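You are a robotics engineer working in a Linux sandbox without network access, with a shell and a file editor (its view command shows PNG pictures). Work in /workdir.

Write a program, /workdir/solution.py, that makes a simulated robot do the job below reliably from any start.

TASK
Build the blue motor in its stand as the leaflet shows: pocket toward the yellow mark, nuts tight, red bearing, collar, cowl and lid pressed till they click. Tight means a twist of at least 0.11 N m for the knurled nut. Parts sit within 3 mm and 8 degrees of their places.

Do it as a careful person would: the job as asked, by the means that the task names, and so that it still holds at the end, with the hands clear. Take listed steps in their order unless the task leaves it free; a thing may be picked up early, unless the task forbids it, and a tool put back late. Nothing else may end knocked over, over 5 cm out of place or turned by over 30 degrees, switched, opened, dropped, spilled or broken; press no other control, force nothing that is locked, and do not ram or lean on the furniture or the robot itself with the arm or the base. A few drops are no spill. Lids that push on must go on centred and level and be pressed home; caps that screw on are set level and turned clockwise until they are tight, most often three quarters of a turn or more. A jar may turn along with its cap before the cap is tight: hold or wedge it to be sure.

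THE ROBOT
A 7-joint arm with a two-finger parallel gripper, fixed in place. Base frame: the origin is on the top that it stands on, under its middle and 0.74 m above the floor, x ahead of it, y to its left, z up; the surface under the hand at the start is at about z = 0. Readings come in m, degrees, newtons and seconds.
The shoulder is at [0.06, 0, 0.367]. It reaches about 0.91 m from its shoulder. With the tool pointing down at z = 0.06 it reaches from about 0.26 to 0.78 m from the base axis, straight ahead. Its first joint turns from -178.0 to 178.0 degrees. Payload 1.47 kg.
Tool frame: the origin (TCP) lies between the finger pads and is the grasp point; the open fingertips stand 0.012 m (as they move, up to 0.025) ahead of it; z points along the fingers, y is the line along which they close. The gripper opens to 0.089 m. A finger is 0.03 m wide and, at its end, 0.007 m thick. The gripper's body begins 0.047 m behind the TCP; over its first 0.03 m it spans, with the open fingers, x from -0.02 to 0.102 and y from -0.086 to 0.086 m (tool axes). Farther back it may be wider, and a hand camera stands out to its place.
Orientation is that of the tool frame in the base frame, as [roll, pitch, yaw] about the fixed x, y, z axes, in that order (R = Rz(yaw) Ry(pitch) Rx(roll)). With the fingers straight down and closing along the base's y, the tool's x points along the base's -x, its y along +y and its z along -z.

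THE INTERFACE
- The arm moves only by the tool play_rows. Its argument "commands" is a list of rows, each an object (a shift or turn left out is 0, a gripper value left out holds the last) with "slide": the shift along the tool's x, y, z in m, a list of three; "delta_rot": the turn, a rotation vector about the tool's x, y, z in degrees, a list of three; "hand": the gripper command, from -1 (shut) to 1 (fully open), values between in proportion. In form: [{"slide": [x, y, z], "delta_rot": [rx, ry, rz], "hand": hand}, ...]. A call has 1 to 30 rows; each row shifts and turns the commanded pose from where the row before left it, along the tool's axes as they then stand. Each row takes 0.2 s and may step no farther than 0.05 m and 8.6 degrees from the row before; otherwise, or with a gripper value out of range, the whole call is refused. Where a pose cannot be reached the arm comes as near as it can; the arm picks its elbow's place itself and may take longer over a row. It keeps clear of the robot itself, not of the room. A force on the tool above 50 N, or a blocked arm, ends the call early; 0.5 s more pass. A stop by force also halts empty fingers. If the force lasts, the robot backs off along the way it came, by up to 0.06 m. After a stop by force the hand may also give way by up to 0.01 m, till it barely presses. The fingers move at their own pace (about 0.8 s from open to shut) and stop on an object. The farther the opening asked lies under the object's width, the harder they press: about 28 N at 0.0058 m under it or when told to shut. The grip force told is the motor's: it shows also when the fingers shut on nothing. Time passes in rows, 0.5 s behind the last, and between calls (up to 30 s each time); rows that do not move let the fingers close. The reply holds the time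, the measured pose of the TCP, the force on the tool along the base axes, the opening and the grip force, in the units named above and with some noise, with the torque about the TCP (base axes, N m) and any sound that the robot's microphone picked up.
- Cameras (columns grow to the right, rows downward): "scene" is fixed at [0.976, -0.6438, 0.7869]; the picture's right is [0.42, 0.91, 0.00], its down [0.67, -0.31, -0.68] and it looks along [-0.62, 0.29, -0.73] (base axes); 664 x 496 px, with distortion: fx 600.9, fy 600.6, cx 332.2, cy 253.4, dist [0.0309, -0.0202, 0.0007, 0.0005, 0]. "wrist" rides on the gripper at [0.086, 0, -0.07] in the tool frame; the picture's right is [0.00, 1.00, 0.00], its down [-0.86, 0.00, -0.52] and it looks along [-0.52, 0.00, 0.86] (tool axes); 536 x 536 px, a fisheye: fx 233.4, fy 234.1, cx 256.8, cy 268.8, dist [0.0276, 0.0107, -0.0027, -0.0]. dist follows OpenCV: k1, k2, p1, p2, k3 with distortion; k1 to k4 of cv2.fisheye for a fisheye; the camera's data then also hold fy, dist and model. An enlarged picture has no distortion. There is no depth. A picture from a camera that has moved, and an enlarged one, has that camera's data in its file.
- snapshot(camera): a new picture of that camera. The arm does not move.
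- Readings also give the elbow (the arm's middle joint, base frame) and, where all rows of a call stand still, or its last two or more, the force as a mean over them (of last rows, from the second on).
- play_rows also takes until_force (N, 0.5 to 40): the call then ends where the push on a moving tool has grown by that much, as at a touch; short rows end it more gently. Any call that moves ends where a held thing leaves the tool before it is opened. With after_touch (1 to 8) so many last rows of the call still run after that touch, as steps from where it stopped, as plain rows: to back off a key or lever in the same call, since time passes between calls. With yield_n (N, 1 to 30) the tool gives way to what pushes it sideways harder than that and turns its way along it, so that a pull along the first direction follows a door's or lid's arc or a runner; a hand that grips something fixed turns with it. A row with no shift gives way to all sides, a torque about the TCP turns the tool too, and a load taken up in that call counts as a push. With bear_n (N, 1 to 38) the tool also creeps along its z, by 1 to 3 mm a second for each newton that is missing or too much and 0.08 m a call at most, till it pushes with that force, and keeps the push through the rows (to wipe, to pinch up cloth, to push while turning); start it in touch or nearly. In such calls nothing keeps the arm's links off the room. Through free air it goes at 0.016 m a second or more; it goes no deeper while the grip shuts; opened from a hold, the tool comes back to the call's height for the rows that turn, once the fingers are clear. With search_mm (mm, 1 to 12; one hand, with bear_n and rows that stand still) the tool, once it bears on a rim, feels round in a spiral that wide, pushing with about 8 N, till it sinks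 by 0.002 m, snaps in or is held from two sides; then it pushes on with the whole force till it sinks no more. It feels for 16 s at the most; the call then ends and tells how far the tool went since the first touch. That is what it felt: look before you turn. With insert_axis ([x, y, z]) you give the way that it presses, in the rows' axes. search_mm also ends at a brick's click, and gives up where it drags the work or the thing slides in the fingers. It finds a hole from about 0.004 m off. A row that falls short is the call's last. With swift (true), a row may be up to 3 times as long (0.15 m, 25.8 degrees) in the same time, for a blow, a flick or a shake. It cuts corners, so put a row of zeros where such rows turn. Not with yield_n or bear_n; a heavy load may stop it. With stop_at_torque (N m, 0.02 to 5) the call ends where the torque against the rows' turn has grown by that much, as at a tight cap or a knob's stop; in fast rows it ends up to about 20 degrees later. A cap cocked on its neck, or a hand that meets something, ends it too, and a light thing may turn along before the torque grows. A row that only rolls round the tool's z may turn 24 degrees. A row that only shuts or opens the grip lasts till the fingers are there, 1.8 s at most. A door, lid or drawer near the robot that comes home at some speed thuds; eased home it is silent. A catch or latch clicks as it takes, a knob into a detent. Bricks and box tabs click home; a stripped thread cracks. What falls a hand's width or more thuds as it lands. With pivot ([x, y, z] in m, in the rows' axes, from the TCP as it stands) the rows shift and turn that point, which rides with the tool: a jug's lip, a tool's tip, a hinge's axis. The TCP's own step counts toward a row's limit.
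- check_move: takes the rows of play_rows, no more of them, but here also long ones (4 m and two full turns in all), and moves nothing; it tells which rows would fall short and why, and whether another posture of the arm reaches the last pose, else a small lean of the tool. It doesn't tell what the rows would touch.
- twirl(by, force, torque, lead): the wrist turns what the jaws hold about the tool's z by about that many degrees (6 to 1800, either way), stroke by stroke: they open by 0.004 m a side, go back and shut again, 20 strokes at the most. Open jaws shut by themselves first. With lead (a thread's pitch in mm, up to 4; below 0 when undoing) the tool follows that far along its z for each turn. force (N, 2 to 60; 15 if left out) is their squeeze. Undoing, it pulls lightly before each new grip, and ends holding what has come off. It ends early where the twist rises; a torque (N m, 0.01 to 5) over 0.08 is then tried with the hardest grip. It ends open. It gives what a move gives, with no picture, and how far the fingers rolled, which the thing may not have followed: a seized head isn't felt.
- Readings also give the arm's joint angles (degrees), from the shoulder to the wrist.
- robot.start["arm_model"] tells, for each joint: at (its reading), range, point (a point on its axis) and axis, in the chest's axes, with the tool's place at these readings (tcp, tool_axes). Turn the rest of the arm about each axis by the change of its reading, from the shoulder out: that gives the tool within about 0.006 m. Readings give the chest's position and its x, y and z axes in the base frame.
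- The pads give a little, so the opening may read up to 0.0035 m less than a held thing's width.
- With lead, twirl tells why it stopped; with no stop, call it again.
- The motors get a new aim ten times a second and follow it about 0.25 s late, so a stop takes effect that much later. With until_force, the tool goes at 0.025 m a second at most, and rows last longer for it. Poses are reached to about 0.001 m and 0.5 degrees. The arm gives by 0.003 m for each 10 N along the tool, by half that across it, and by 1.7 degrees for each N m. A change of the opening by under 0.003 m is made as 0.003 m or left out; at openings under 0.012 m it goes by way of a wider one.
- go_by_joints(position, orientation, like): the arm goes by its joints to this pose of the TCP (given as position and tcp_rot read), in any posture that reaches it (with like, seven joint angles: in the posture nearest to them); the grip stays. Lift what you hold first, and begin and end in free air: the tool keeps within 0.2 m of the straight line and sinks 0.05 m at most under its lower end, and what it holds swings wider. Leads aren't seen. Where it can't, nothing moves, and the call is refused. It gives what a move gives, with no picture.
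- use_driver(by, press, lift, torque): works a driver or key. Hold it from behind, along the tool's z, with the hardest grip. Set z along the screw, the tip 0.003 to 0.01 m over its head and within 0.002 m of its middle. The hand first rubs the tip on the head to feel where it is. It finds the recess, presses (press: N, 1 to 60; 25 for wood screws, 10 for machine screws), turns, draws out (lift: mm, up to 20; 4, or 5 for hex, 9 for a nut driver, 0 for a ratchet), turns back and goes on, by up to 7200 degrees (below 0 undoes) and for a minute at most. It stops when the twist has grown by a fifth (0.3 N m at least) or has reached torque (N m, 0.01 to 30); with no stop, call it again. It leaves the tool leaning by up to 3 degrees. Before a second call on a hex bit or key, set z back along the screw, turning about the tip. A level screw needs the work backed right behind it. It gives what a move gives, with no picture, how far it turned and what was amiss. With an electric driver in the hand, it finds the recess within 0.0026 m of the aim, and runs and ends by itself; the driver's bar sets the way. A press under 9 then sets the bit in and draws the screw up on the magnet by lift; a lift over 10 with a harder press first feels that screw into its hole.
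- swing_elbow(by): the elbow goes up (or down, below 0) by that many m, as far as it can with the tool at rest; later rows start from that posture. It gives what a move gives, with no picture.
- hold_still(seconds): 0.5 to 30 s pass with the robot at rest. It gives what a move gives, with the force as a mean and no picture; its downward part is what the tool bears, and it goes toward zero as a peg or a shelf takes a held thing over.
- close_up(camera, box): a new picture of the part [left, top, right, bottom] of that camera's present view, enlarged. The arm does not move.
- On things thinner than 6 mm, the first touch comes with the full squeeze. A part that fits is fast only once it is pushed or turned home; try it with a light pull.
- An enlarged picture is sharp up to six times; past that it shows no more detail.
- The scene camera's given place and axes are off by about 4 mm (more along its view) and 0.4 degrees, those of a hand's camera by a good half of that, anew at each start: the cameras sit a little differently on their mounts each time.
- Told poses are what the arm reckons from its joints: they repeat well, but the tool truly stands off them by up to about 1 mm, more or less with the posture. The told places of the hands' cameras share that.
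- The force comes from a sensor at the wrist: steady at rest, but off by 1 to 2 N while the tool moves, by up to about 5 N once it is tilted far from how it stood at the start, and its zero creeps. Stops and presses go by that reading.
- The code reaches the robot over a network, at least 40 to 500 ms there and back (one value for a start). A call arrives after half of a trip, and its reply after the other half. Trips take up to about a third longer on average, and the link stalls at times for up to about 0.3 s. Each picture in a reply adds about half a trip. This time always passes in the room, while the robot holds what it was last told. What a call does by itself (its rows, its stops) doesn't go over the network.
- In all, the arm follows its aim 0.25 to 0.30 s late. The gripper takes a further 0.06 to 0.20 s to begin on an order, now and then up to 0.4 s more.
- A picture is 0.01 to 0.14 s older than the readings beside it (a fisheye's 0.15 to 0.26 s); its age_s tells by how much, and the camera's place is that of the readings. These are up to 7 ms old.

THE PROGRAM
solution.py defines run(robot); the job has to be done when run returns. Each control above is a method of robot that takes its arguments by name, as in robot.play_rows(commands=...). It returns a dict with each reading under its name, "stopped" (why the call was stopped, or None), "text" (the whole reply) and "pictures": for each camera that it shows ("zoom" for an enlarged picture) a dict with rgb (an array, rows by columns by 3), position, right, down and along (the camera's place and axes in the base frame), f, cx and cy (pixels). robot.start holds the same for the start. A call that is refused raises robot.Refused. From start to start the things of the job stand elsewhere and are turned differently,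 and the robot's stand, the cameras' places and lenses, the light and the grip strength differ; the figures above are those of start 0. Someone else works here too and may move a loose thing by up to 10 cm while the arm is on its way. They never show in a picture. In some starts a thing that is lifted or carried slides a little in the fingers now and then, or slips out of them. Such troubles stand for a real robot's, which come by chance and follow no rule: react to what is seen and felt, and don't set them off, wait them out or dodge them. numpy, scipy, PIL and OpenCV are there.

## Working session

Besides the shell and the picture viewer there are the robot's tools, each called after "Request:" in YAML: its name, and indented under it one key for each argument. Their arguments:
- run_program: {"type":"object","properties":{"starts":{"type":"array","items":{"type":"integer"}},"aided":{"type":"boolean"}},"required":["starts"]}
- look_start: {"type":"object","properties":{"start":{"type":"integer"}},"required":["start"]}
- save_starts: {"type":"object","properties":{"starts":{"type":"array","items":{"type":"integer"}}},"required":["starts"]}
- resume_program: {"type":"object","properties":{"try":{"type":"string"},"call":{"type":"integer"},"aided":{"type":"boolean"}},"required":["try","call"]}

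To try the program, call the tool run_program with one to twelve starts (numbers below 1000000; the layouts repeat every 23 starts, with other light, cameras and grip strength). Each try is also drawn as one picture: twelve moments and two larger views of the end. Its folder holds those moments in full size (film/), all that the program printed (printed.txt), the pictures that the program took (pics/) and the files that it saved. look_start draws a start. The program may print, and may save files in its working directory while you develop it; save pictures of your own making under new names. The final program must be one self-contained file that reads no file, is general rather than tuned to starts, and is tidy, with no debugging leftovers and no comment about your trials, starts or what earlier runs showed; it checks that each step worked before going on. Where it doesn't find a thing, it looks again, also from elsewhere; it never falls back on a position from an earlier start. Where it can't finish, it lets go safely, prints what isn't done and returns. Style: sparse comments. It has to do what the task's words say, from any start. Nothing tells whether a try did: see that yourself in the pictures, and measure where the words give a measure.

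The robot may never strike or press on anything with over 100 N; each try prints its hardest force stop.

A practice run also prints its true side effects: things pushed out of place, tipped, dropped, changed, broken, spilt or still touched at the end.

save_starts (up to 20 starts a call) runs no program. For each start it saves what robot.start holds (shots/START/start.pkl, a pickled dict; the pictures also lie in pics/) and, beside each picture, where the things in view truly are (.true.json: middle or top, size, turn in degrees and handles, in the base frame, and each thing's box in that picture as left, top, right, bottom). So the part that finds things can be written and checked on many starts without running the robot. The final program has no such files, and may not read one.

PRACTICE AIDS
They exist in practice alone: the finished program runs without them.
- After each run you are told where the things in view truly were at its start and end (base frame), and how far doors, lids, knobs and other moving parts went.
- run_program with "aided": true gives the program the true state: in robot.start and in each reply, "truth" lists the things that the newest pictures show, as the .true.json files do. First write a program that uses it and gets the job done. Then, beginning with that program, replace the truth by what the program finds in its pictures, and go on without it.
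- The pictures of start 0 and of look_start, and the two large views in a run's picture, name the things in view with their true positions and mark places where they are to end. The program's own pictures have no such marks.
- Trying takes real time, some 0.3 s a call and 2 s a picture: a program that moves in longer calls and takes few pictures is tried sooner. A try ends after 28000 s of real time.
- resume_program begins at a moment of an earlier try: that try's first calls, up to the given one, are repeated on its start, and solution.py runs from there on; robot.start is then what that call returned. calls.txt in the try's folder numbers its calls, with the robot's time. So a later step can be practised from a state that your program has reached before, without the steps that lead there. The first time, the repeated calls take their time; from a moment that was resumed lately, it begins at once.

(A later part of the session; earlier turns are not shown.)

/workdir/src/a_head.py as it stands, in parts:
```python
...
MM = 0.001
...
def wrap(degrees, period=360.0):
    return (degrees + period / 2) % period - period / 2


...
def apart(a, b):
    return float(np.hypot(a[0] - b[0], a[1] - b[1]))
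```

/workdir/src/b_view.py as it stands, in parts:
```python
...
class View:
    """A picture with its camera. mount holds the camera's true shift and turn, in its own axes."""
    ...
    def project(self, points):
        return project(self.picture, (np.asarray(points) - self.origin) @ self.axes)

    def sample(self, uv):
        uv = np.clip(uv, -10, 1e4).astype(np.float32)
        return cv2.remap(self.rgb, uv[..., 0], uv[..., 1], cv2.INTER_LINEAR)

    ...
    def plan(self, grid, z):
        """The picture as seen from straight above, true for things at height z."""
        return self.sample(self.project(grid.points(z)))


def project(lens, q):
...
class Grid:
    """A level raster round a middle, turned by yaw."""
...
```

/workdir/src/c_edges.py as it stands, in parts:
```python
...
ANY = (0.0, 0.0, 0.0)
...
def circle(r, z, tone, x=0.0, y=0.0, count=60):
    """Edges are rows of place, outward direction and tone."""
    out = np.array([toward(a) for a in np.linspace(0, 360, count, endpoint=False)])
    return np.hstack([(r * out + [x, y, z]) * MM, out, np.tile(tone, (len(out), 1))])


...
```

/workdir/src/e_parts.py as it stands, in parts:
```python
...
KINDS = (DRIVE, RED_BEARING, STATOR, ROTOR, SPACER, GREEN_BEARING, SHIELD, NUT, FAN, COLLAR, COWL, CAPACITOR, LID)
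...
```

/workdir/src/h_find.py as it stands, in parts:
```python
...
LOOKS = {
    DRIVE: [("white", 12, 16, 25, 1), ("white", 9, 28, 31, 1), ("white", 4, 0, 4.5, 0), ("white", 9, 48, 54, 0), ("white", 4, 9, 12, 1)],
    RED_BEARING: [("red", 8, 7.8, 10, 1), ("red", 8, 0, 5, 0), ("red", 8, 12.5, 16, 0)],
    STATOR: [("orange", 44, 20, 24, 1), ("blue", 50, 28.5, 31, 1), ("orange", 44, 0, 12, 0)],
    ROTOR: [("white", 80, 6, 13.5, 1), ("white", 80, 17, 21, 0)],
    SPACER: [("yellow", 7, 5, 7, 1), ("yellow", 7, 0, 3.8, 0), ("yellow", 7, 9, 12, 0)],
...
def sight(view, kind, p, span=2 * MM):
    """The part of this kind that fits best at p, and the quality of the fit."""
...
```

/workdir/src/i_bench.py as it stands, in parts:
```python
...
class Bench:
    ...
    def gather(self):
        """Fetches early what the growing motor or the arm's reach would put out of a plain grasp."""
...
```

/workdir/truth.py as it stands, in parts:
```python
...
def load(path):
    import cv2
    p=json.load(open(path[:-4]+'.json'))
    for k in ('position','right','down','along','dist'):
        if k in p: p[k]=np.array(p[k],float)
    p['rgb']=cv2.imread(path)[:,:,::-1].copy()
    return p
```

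```bash
cd /workdir && cat truth.py mont.py t6.py t10.py t11.py; ls runs runs/018_start6; ls shots | head -50
```

```text
import pickle,json,numpy as np
def start(i): return pickle.load(open(f'/workdir/shots/{i}/start.pkl','rb'))
def things(i): return json.load(open(f'/workdir/shots/{i%23}/pics/000_scene.true.json'))['things']
SH={'drive end shield':'drive','blue motor stator':'stator','cage rotor':'rotor','bearing spacer':'spacer','green sealed bearing':'green','fan end shield':'shield','cooling fan':'fan','little yellow capacitor':'cap','red sealed bearing':'red','knurled nut':'nut','fan collar':'collar','blue fan cowl':'cowl','pocket lid':'lid'}
def load(path):
    import cv2
    p=json.load(open(path[:-4]+'.json'))
    for k in ('position','right','down','along','dist'):
        if k in p: p[k]=np.array(p[k],float)
    p['rgb']=cv2.imread(path)[:,:,::-1].copy()
    return p
import sys,cv2,numpy as np
def mont(files,out,cols=3,scale=1.0,label=True):
    ims=[cv2.imread(f) if isinstance(f,str) else f for f in files]
    if scale!=1: ims=[cv2.resize(i,None,fx=scale,fy=scale,interpolation=cv2.INTER_AREA if scale<1 else cv2.INTER_CUBIC) for i in ims]
    H=max(i.shape[0] for i in ims);W=max(i.shape[1] for i in ims)
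    rows=(len(ims)+cols-1)//cols
    o=np.zeros((rows*H,cols*W,3),np.uint8)
    for k,i in enumerate(ims):
        o[k//cols*H:k//cols*H+i.shape[0],k%cols*W:k%cols*W+i.shape[1]]=i
        if label and isinstance(files[k],str): cv2.putText(o,files[k].split('/')[-1][:-4],(k%cols*W+3,k//cols*H+14),0,0.5,(0,255,255),1)
    cv2.imwrite(out,o)
if __name__=='__main__':
    mont(sys.argv[4:],sys.argv[1],int(sys.argv[2]),float(sys.argv[3]))
from dev import *
TR=dict(zip('drive red stator rotor spacer green shield nut fan collar cowl cap lid'.split(),KINDS))
def parts_of(i):
    return [Part(TR[SH[t['name']]],at_height(t['centre'],0)+(0.0163*toward(t['yaw']+90) if 'stator' in t['name'] else 0),t['yaw']) for t in things(i) if t['name'] in SH]
def stand_of(i):
    s=start(i); G=Grid([0.45,0],0.5,0.75,0.002)
    best=max([(c[0],c[1],p) for p in s['pictures'].values() for c in stand_candidates(View(p,colour_gain(p['rgb'])),G)],key=lambda c:c[0])
    S=at_height(best[1],0); v=View(best[2],colour_gain(best[2]['rgb']))
    yaw=max((mark_yaw(View(p,colour_gain(p['rgb'])),S) for p in s['pictures'].values()),key=lambda c:c[1])[0]
    return S,round(yaw/45)*45
if __name__=='__main__':
    L={}
    for i in range(23):
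        S,yaw=stand_of(i); P=parts_of(i); L[i]=(S,yaw)
        q=np.array([(p.p-S)@turn('z',yaw) for p in P])*1000
        near=[(p.kind.name,(p.p[:2]*1000).round(),p.yaw) for p in P if apart(p.p,SHOULDER)<0.2]
        print(i,len(P),(S[:2]*1000).round(),yaw,'base',(-S@turn('z',yaw)*1000)[:2].round(),'x',q[:,0].min().round(),q[:,0].max().round(),'y',q[:,1].min().round(),q[:,1].max().round(),near,[t['name'] for t in things(i) if t['name'] not in SH])
    pickle.dump(L,open('layouts.pkl','wb'))
from t6 import *
import time
L=pickle.load(open('layouts.pkl','rb'))
for d in sorted(glob.glob('runs/011_*')):
    i=int(d.split('start')[1]); S,yaw,g,log=pickle.load(open(d+'/gather.pkl','rb'))
    S,yaw,M,q=calibrate([View(l[4],g) for l in log if l[0]=='cal'],at_height(S,0),yaw)
    P=parts_of(i)+[Part(REST,S+turn('z',yaw)@[0.16,0.065,0],yaw)]; hit={id(p):[] for p in P}; false=[]; t=time.time()
    for l in log:
        if l[0]!='survey': continue
        v=View(l[4],g,M); G=Grid(l[1],0.2,0.2,MM,yaw); q=(G.points(0)-S)@turn('z',yaw)
        ok=(np.abs(q[...,:2]).max(-1)>0.069)&(q[...,1]<0.215)&(q[...,1]>-0.235)
        for s,p in spot_parts(v,G,ok):
            m=[x for x in P if x.kind is p.kind and apart(x.p,p.p)<0.006]
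            if m: hit[id(m[0])].append('%.2f'%s+('/%.0f'%wrap(p.yaw-m[0].yaw,360 if p.kind is STATOR else 90) if p.kind.period else ''))
            elif s>0.15: n=min(P,key=lambda x:apart(x.p,p.p)); false.append(f'{p.kind.name[:6]} {s:.2f}@{n.kind.name[:6]}+{apart(n.p,p.p)*1000:.0f}')
    print(i,'%.0fs'%(time.time()-t),'; '.join(p.kind.name[:6]+' '+' '.join(hit[id(p)]) for p in P)); print('   FALSE',false)
from t6 import *
D={}
for d in sorted(glob.glob('runs/011_*')):
    i=int(d.split('start')[1]); S,yaw,g,log=pickle.load(open(d+'/gather.pkl','rb'))
    S,yaw,M,q=calibrate([View(l[4],g) for l in log if l[0]=='cal'],at_height(S,0),yaw)
    D[i]=(S,yaw,[View(l[4],g,M) for l in log if l[0]=='survey'],g)
if __name__=='__main__':
    mont([np.clip(v.rgb,0,255).astype(np.uint8)[:,:,::-1].copy() for i in D for v in D[i][2][:4]],'v/a.png',4,0.75)
    R={}
    for i in range(43):
        for c,pic in start(i)['pictures'].items():
            v=View(pic,colour_gain(pic['rgb']))
            hsv=cv2.cvtColor(v.rgb,cv2.COLOR_RGB2HSV)
    for i,(S,yaw,VS,g) in D.items():
        print(i,g)
        for p in parts_of(i):
            col,z,r0,r1,_=LOOKS[p.kind][0]
            if p.kind is CAPACITOR: r0,r1=3,7
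            for v in VS:
                if not v.holds(v.project(p.p+z*MM*UP),30): continue
                q,ql=sight(v,p.kind,p.p,4*MM)
                px=v.sample(v.project(circle((r0+r1)/2,z,ANY)[None,:,:3]+q.p))
                R.setdefault(p.kind.name,[]).append('%d:%.0f/%.2f/%.0f q%.1f'%(i,*cv2.cvtColor(np.median(px,1,keepdims=True),cv2.COLOR_RGB2HSV)[0,0],ql))
    for k in R: print(k,' '.join(R[k][:14]))
runs:
003_start5
004_start0
005_start16
006_start0
007_start0
008_start14
009_start0
011_start0
011_start42
011_start6
012_start16
013_start16
014_start16
015_start16
016_start16
017_start16
018_start20
018_start25
018_start27
018_start37
018_start51
018_start57
018_start6
018_start68

runs/018_start6:
calls.txt
film
film.png
gather.pkl
pics
printed.txt
solution.py
0
1
10
11
12
13
14
15
16
17
18
19
2
20
21
22
23
24
25
26
27
28
29
3
30
31
32
33
34
35
36
37
38
39
4
40
41
42
5
6
7
8
9
```

```bash
cd /workdir && cat > t12.py <<'E'
from dev import *
for s in (6,20):
    stand,yaw,gain,out=pickle.load(open(f'runs/018_start{s}/gather.pkl','rb'))
    print(gain,[o[2]['rgb'].shape for o in out[:4]])
    ims=[o[2]['rgb'][:,:,::-1] for o in out[:3]]
    cv2.imwrite(f'v/sw{s}.png',cv2.resize(np.hstack(ims),None,fx=0.7,fy=0.7,interpolation=cv2.INTER_AREA))
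E
python3 t12.py
```

```text
[0.842 0.836 0.826] [(1181, 881, 3), (1181, 881, 3), (1181, 881, 3), (536, 536, 3)]
[1.086 1.109 1.079] [(1181, 881, 3), (1181, 881, 3), (1181, 881, 3), (536, 536, 3)]
```

View /workdir/v/sw6.png

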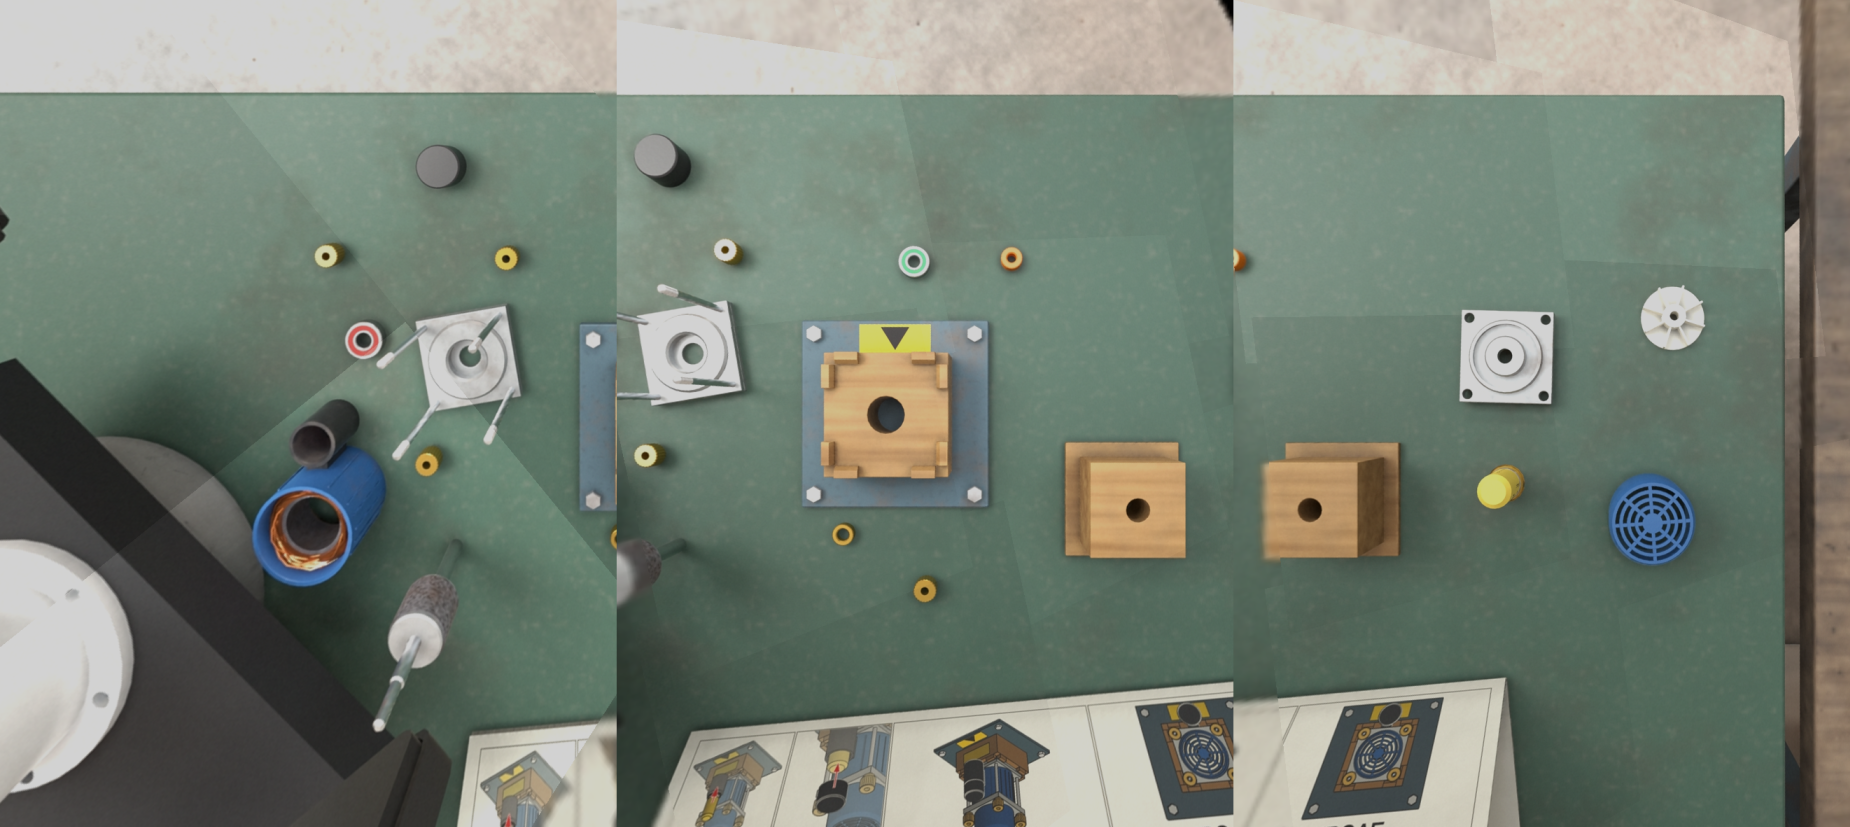

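View /workdir/v/sw20.png

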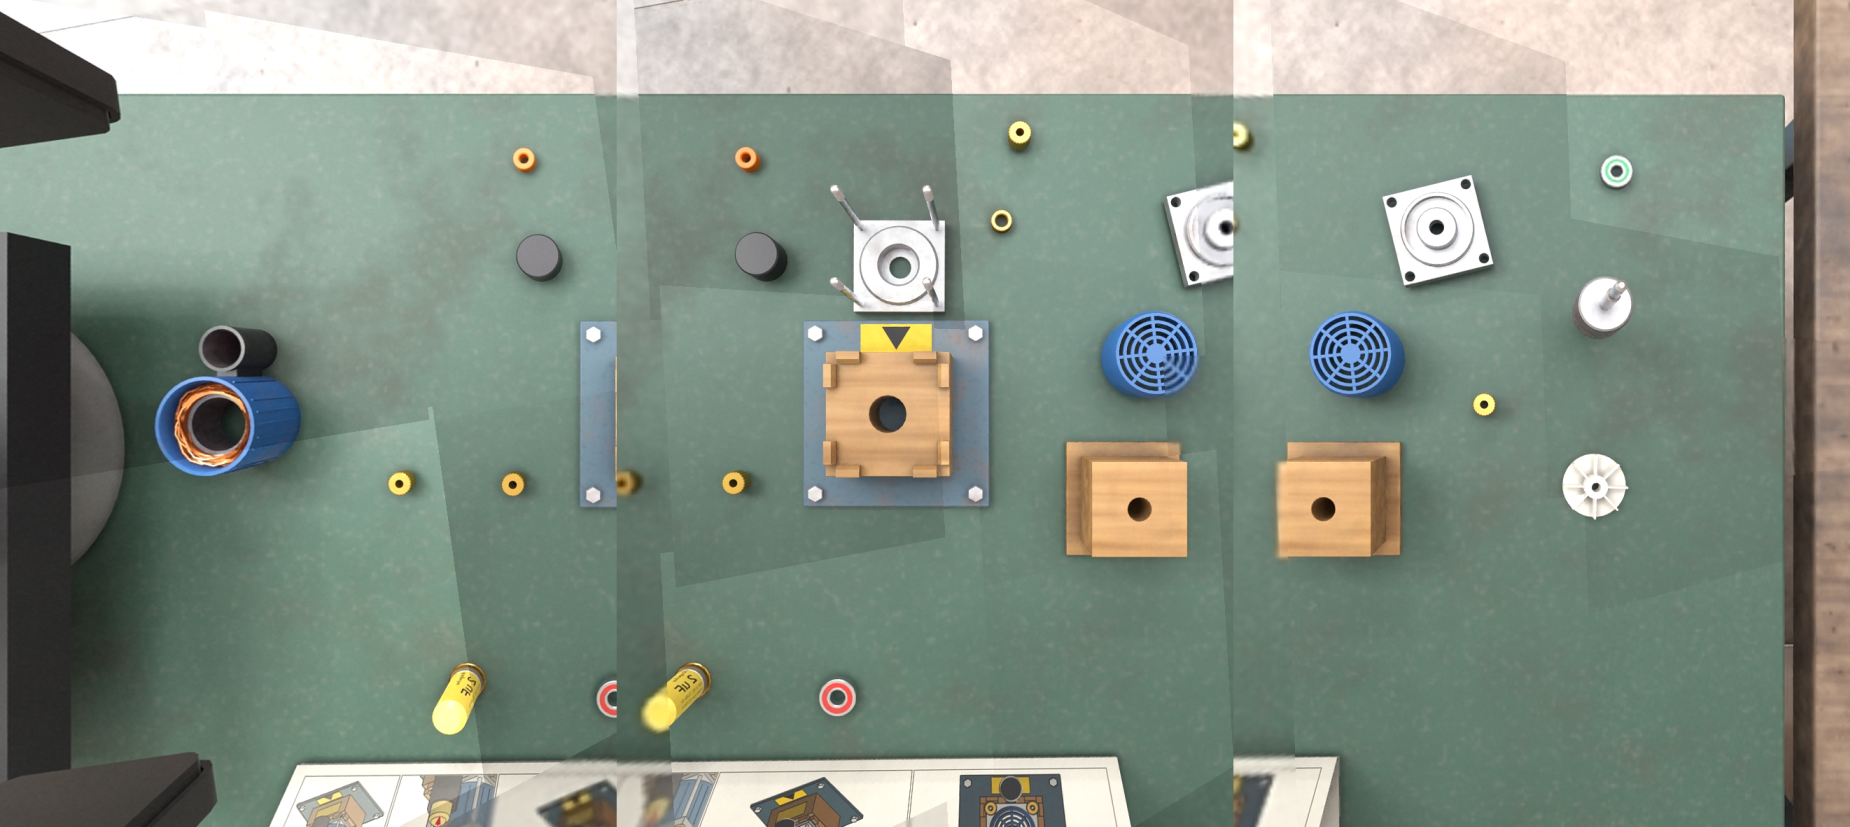

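```bash
cd /workdir && cat > t13.py <<'E'
from t6 import *
RUNS=(6,20,25,27,37,51,57,68)
D={s:pickle.load(open(f'runs/018_start{s}/gather.pkl','rb')) for s in RUNS}
NAME={k.name:k for k in KINDS}
def V(p): return View(p,np.ones(3))
if __name__=='__main__':
    rows=[]
    for s,(stand,yaw,gain,out) in D.items():
        a=[];b=[]
        for tag,p,pic in sorted(out[3:],key=lambda o:KINDS.index(NAME[o[0]])):
            k=NAME[tag]
            if k.radius>0.016 : continue
            G=Grid(p,0.02,0.02,0.4*MM)
            a.append(V(pic).plan(G,k.height))
            sw=min(out[:3],key=lambda o:apart(o[1],p))
            b.append(V(sw[2]).plan(G,k.height))
        rows.append(np.hstack(a+b))
    cv2.imwrite('v/a.png',np.vstack(rows)[:,:,::-1].astype(np.uint8))
E
python3 t13.py
```

```text
(no output)
```

View /workdir/v/a.png

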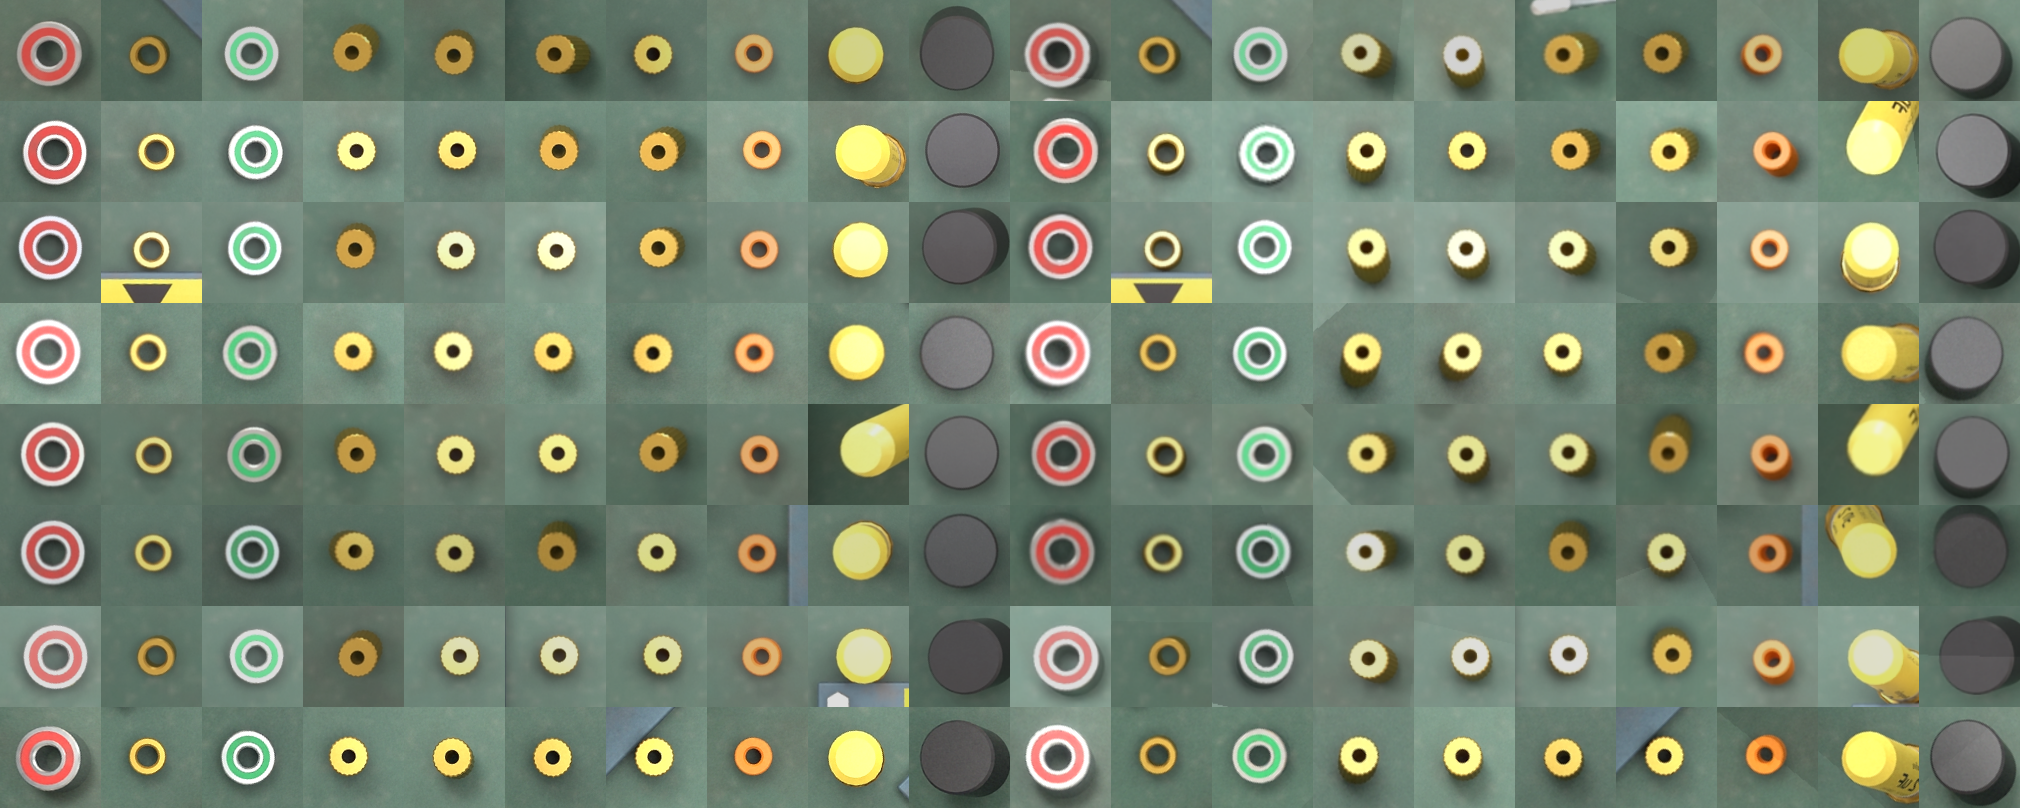

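```bash
cd /workdir && cat > t14.py <<'E'
from t13 import *
rows=[]
for s,(stand,yaw,gain,out) in D.items():
    a=[];b=[]
    for tag,p,pic in sorted(out[3:],key=lambda o:KINDS.index(NAME[o[0]])):
        k=NAME[tag]
        if k.radius<0.016 : continue
        G=Grid(p,0.048,0.048,0.6*MM); z=LOOKS[k][0][1]*MM
        a.append(V(pic).plan(G,z))
        sw=min(out[:3],key=lambda o:apart(o[1],p))
        b.append(V(sw[2]).plan(G,z))
    rows.append(np.hstack(a+b))
cv2.imwrite('v/a.png',np.vstack(rows)[:,:,::-1].astype(np.uint8))
R={}
for s,(stand,yaw,gain,out) in D.items():
    for tag,p,pic in out[3:]:
        k=NAME[tag]; col,z,r0,r1,_=LOOKS[k][0]
        sw=min(out[:3],key=lambda o:apart(o[1],p))
        for v in (V(pic),V(sw[2])):
            q,ql=sight(v,k,p,3*MM)
            px=v.sample(v.project(circle((r0+r1)/2,z,ANY)[None,:,:3]+q.p))
            R.setdefault(tag,[]).append([*cv2.cvtColor(np.median(px,1,keepdims=True),cv2.COLOR_RGB2HSV)[0,0]*[1,100,1],ql*100,apart(q.p,p)*1e4])
for k,v in R.items():
    v=np.array(v); 
    if 'red' in k: v[:,0]=wrap(v[:,0])
    print('%-18s'%k,' | '.join(n+' '+' '.join('%.0f'%x for x in np.percentile(c,[0,10,50,90,100])) for n,c in zip('HSVqe',v.T)))
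E
python3 t14.py
```

```text
knurled nut        H 40 41 55 60 67 | S 0 20 46 65 66 | V 171 188 240 255 255 | q 46 60 81 100 100 | e 4 8 14 21 24
lid                H 10 22 263 324 339 | S 1 1 2 3 4 | V 76 81 102 130 137 | q 68 82 100 100 100 | e 10 11 15 22 30
red bearing        H 1 1 2 3 3 | S 41 47 61 67 69 | V 198 207 224 255 255 | q 76 81 90 98 100 | e 9 10 16 22 24
drive end shield   H 0 0 39 197 285 | S 0 0 2 3 6 | V 186 186 220 255 255 | q 88 89 97 100 100 | e 5 7 15 22 26
green bearing      H 141 142 142 143 145 | S 38 45 52 60 62 | V 159 177 212 229 242 | q 79 89 98 100 100 | e 6 9 15 19 24
collar             H 29 31 34 42 44 | S 34 39 49 61 74 | V 210 214 239 255 255 | q 88 92 100 100 100 | e 8 8 14 19 21
stator             H 21 21 23 25 27 | S 60 64 69 72 73 | V 129 145 198 214 217 | q 62 65 78 88 92 | e 8 9 13 21 25
fan                H 38 41 55 61 88 | S 0 1 5 8 9 | V 201 204 224 255 255 | q 70 78 88 97 99 | e 2 5 15 20 24
fan end shield     H 0 30 188 236 240 | S 0 0 1 4 4 | V 202 209 240 255 255 | q 65 79 100 100 100 | e 9 9 14 18 20
capacitor          H 59 60 60 61 62 | S 10 17 36 46 53 | V 210 214 249 255 255 | q 50 56 92 100 100 | e 8 9 13 20 25
cowl               H 213 214 215 217 217 | S 37 40 46 49 54 | V 172 182 222 237 243 | q 95 96 97 99 100 | e 11 13 16 20 27
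spacer             H 40 41 54 60 65 | S 18 25 44 63 64 | V 179 198 232 255 255 | q 50 50 64 84 95 | e 10 11 16 24 26
rotor              H 0 0 60 167 180 | S 0 0 0 3 4 | V 161 175 231 255 255 | q 32 37 76 92 100 | e 8 10 14 22 26
```

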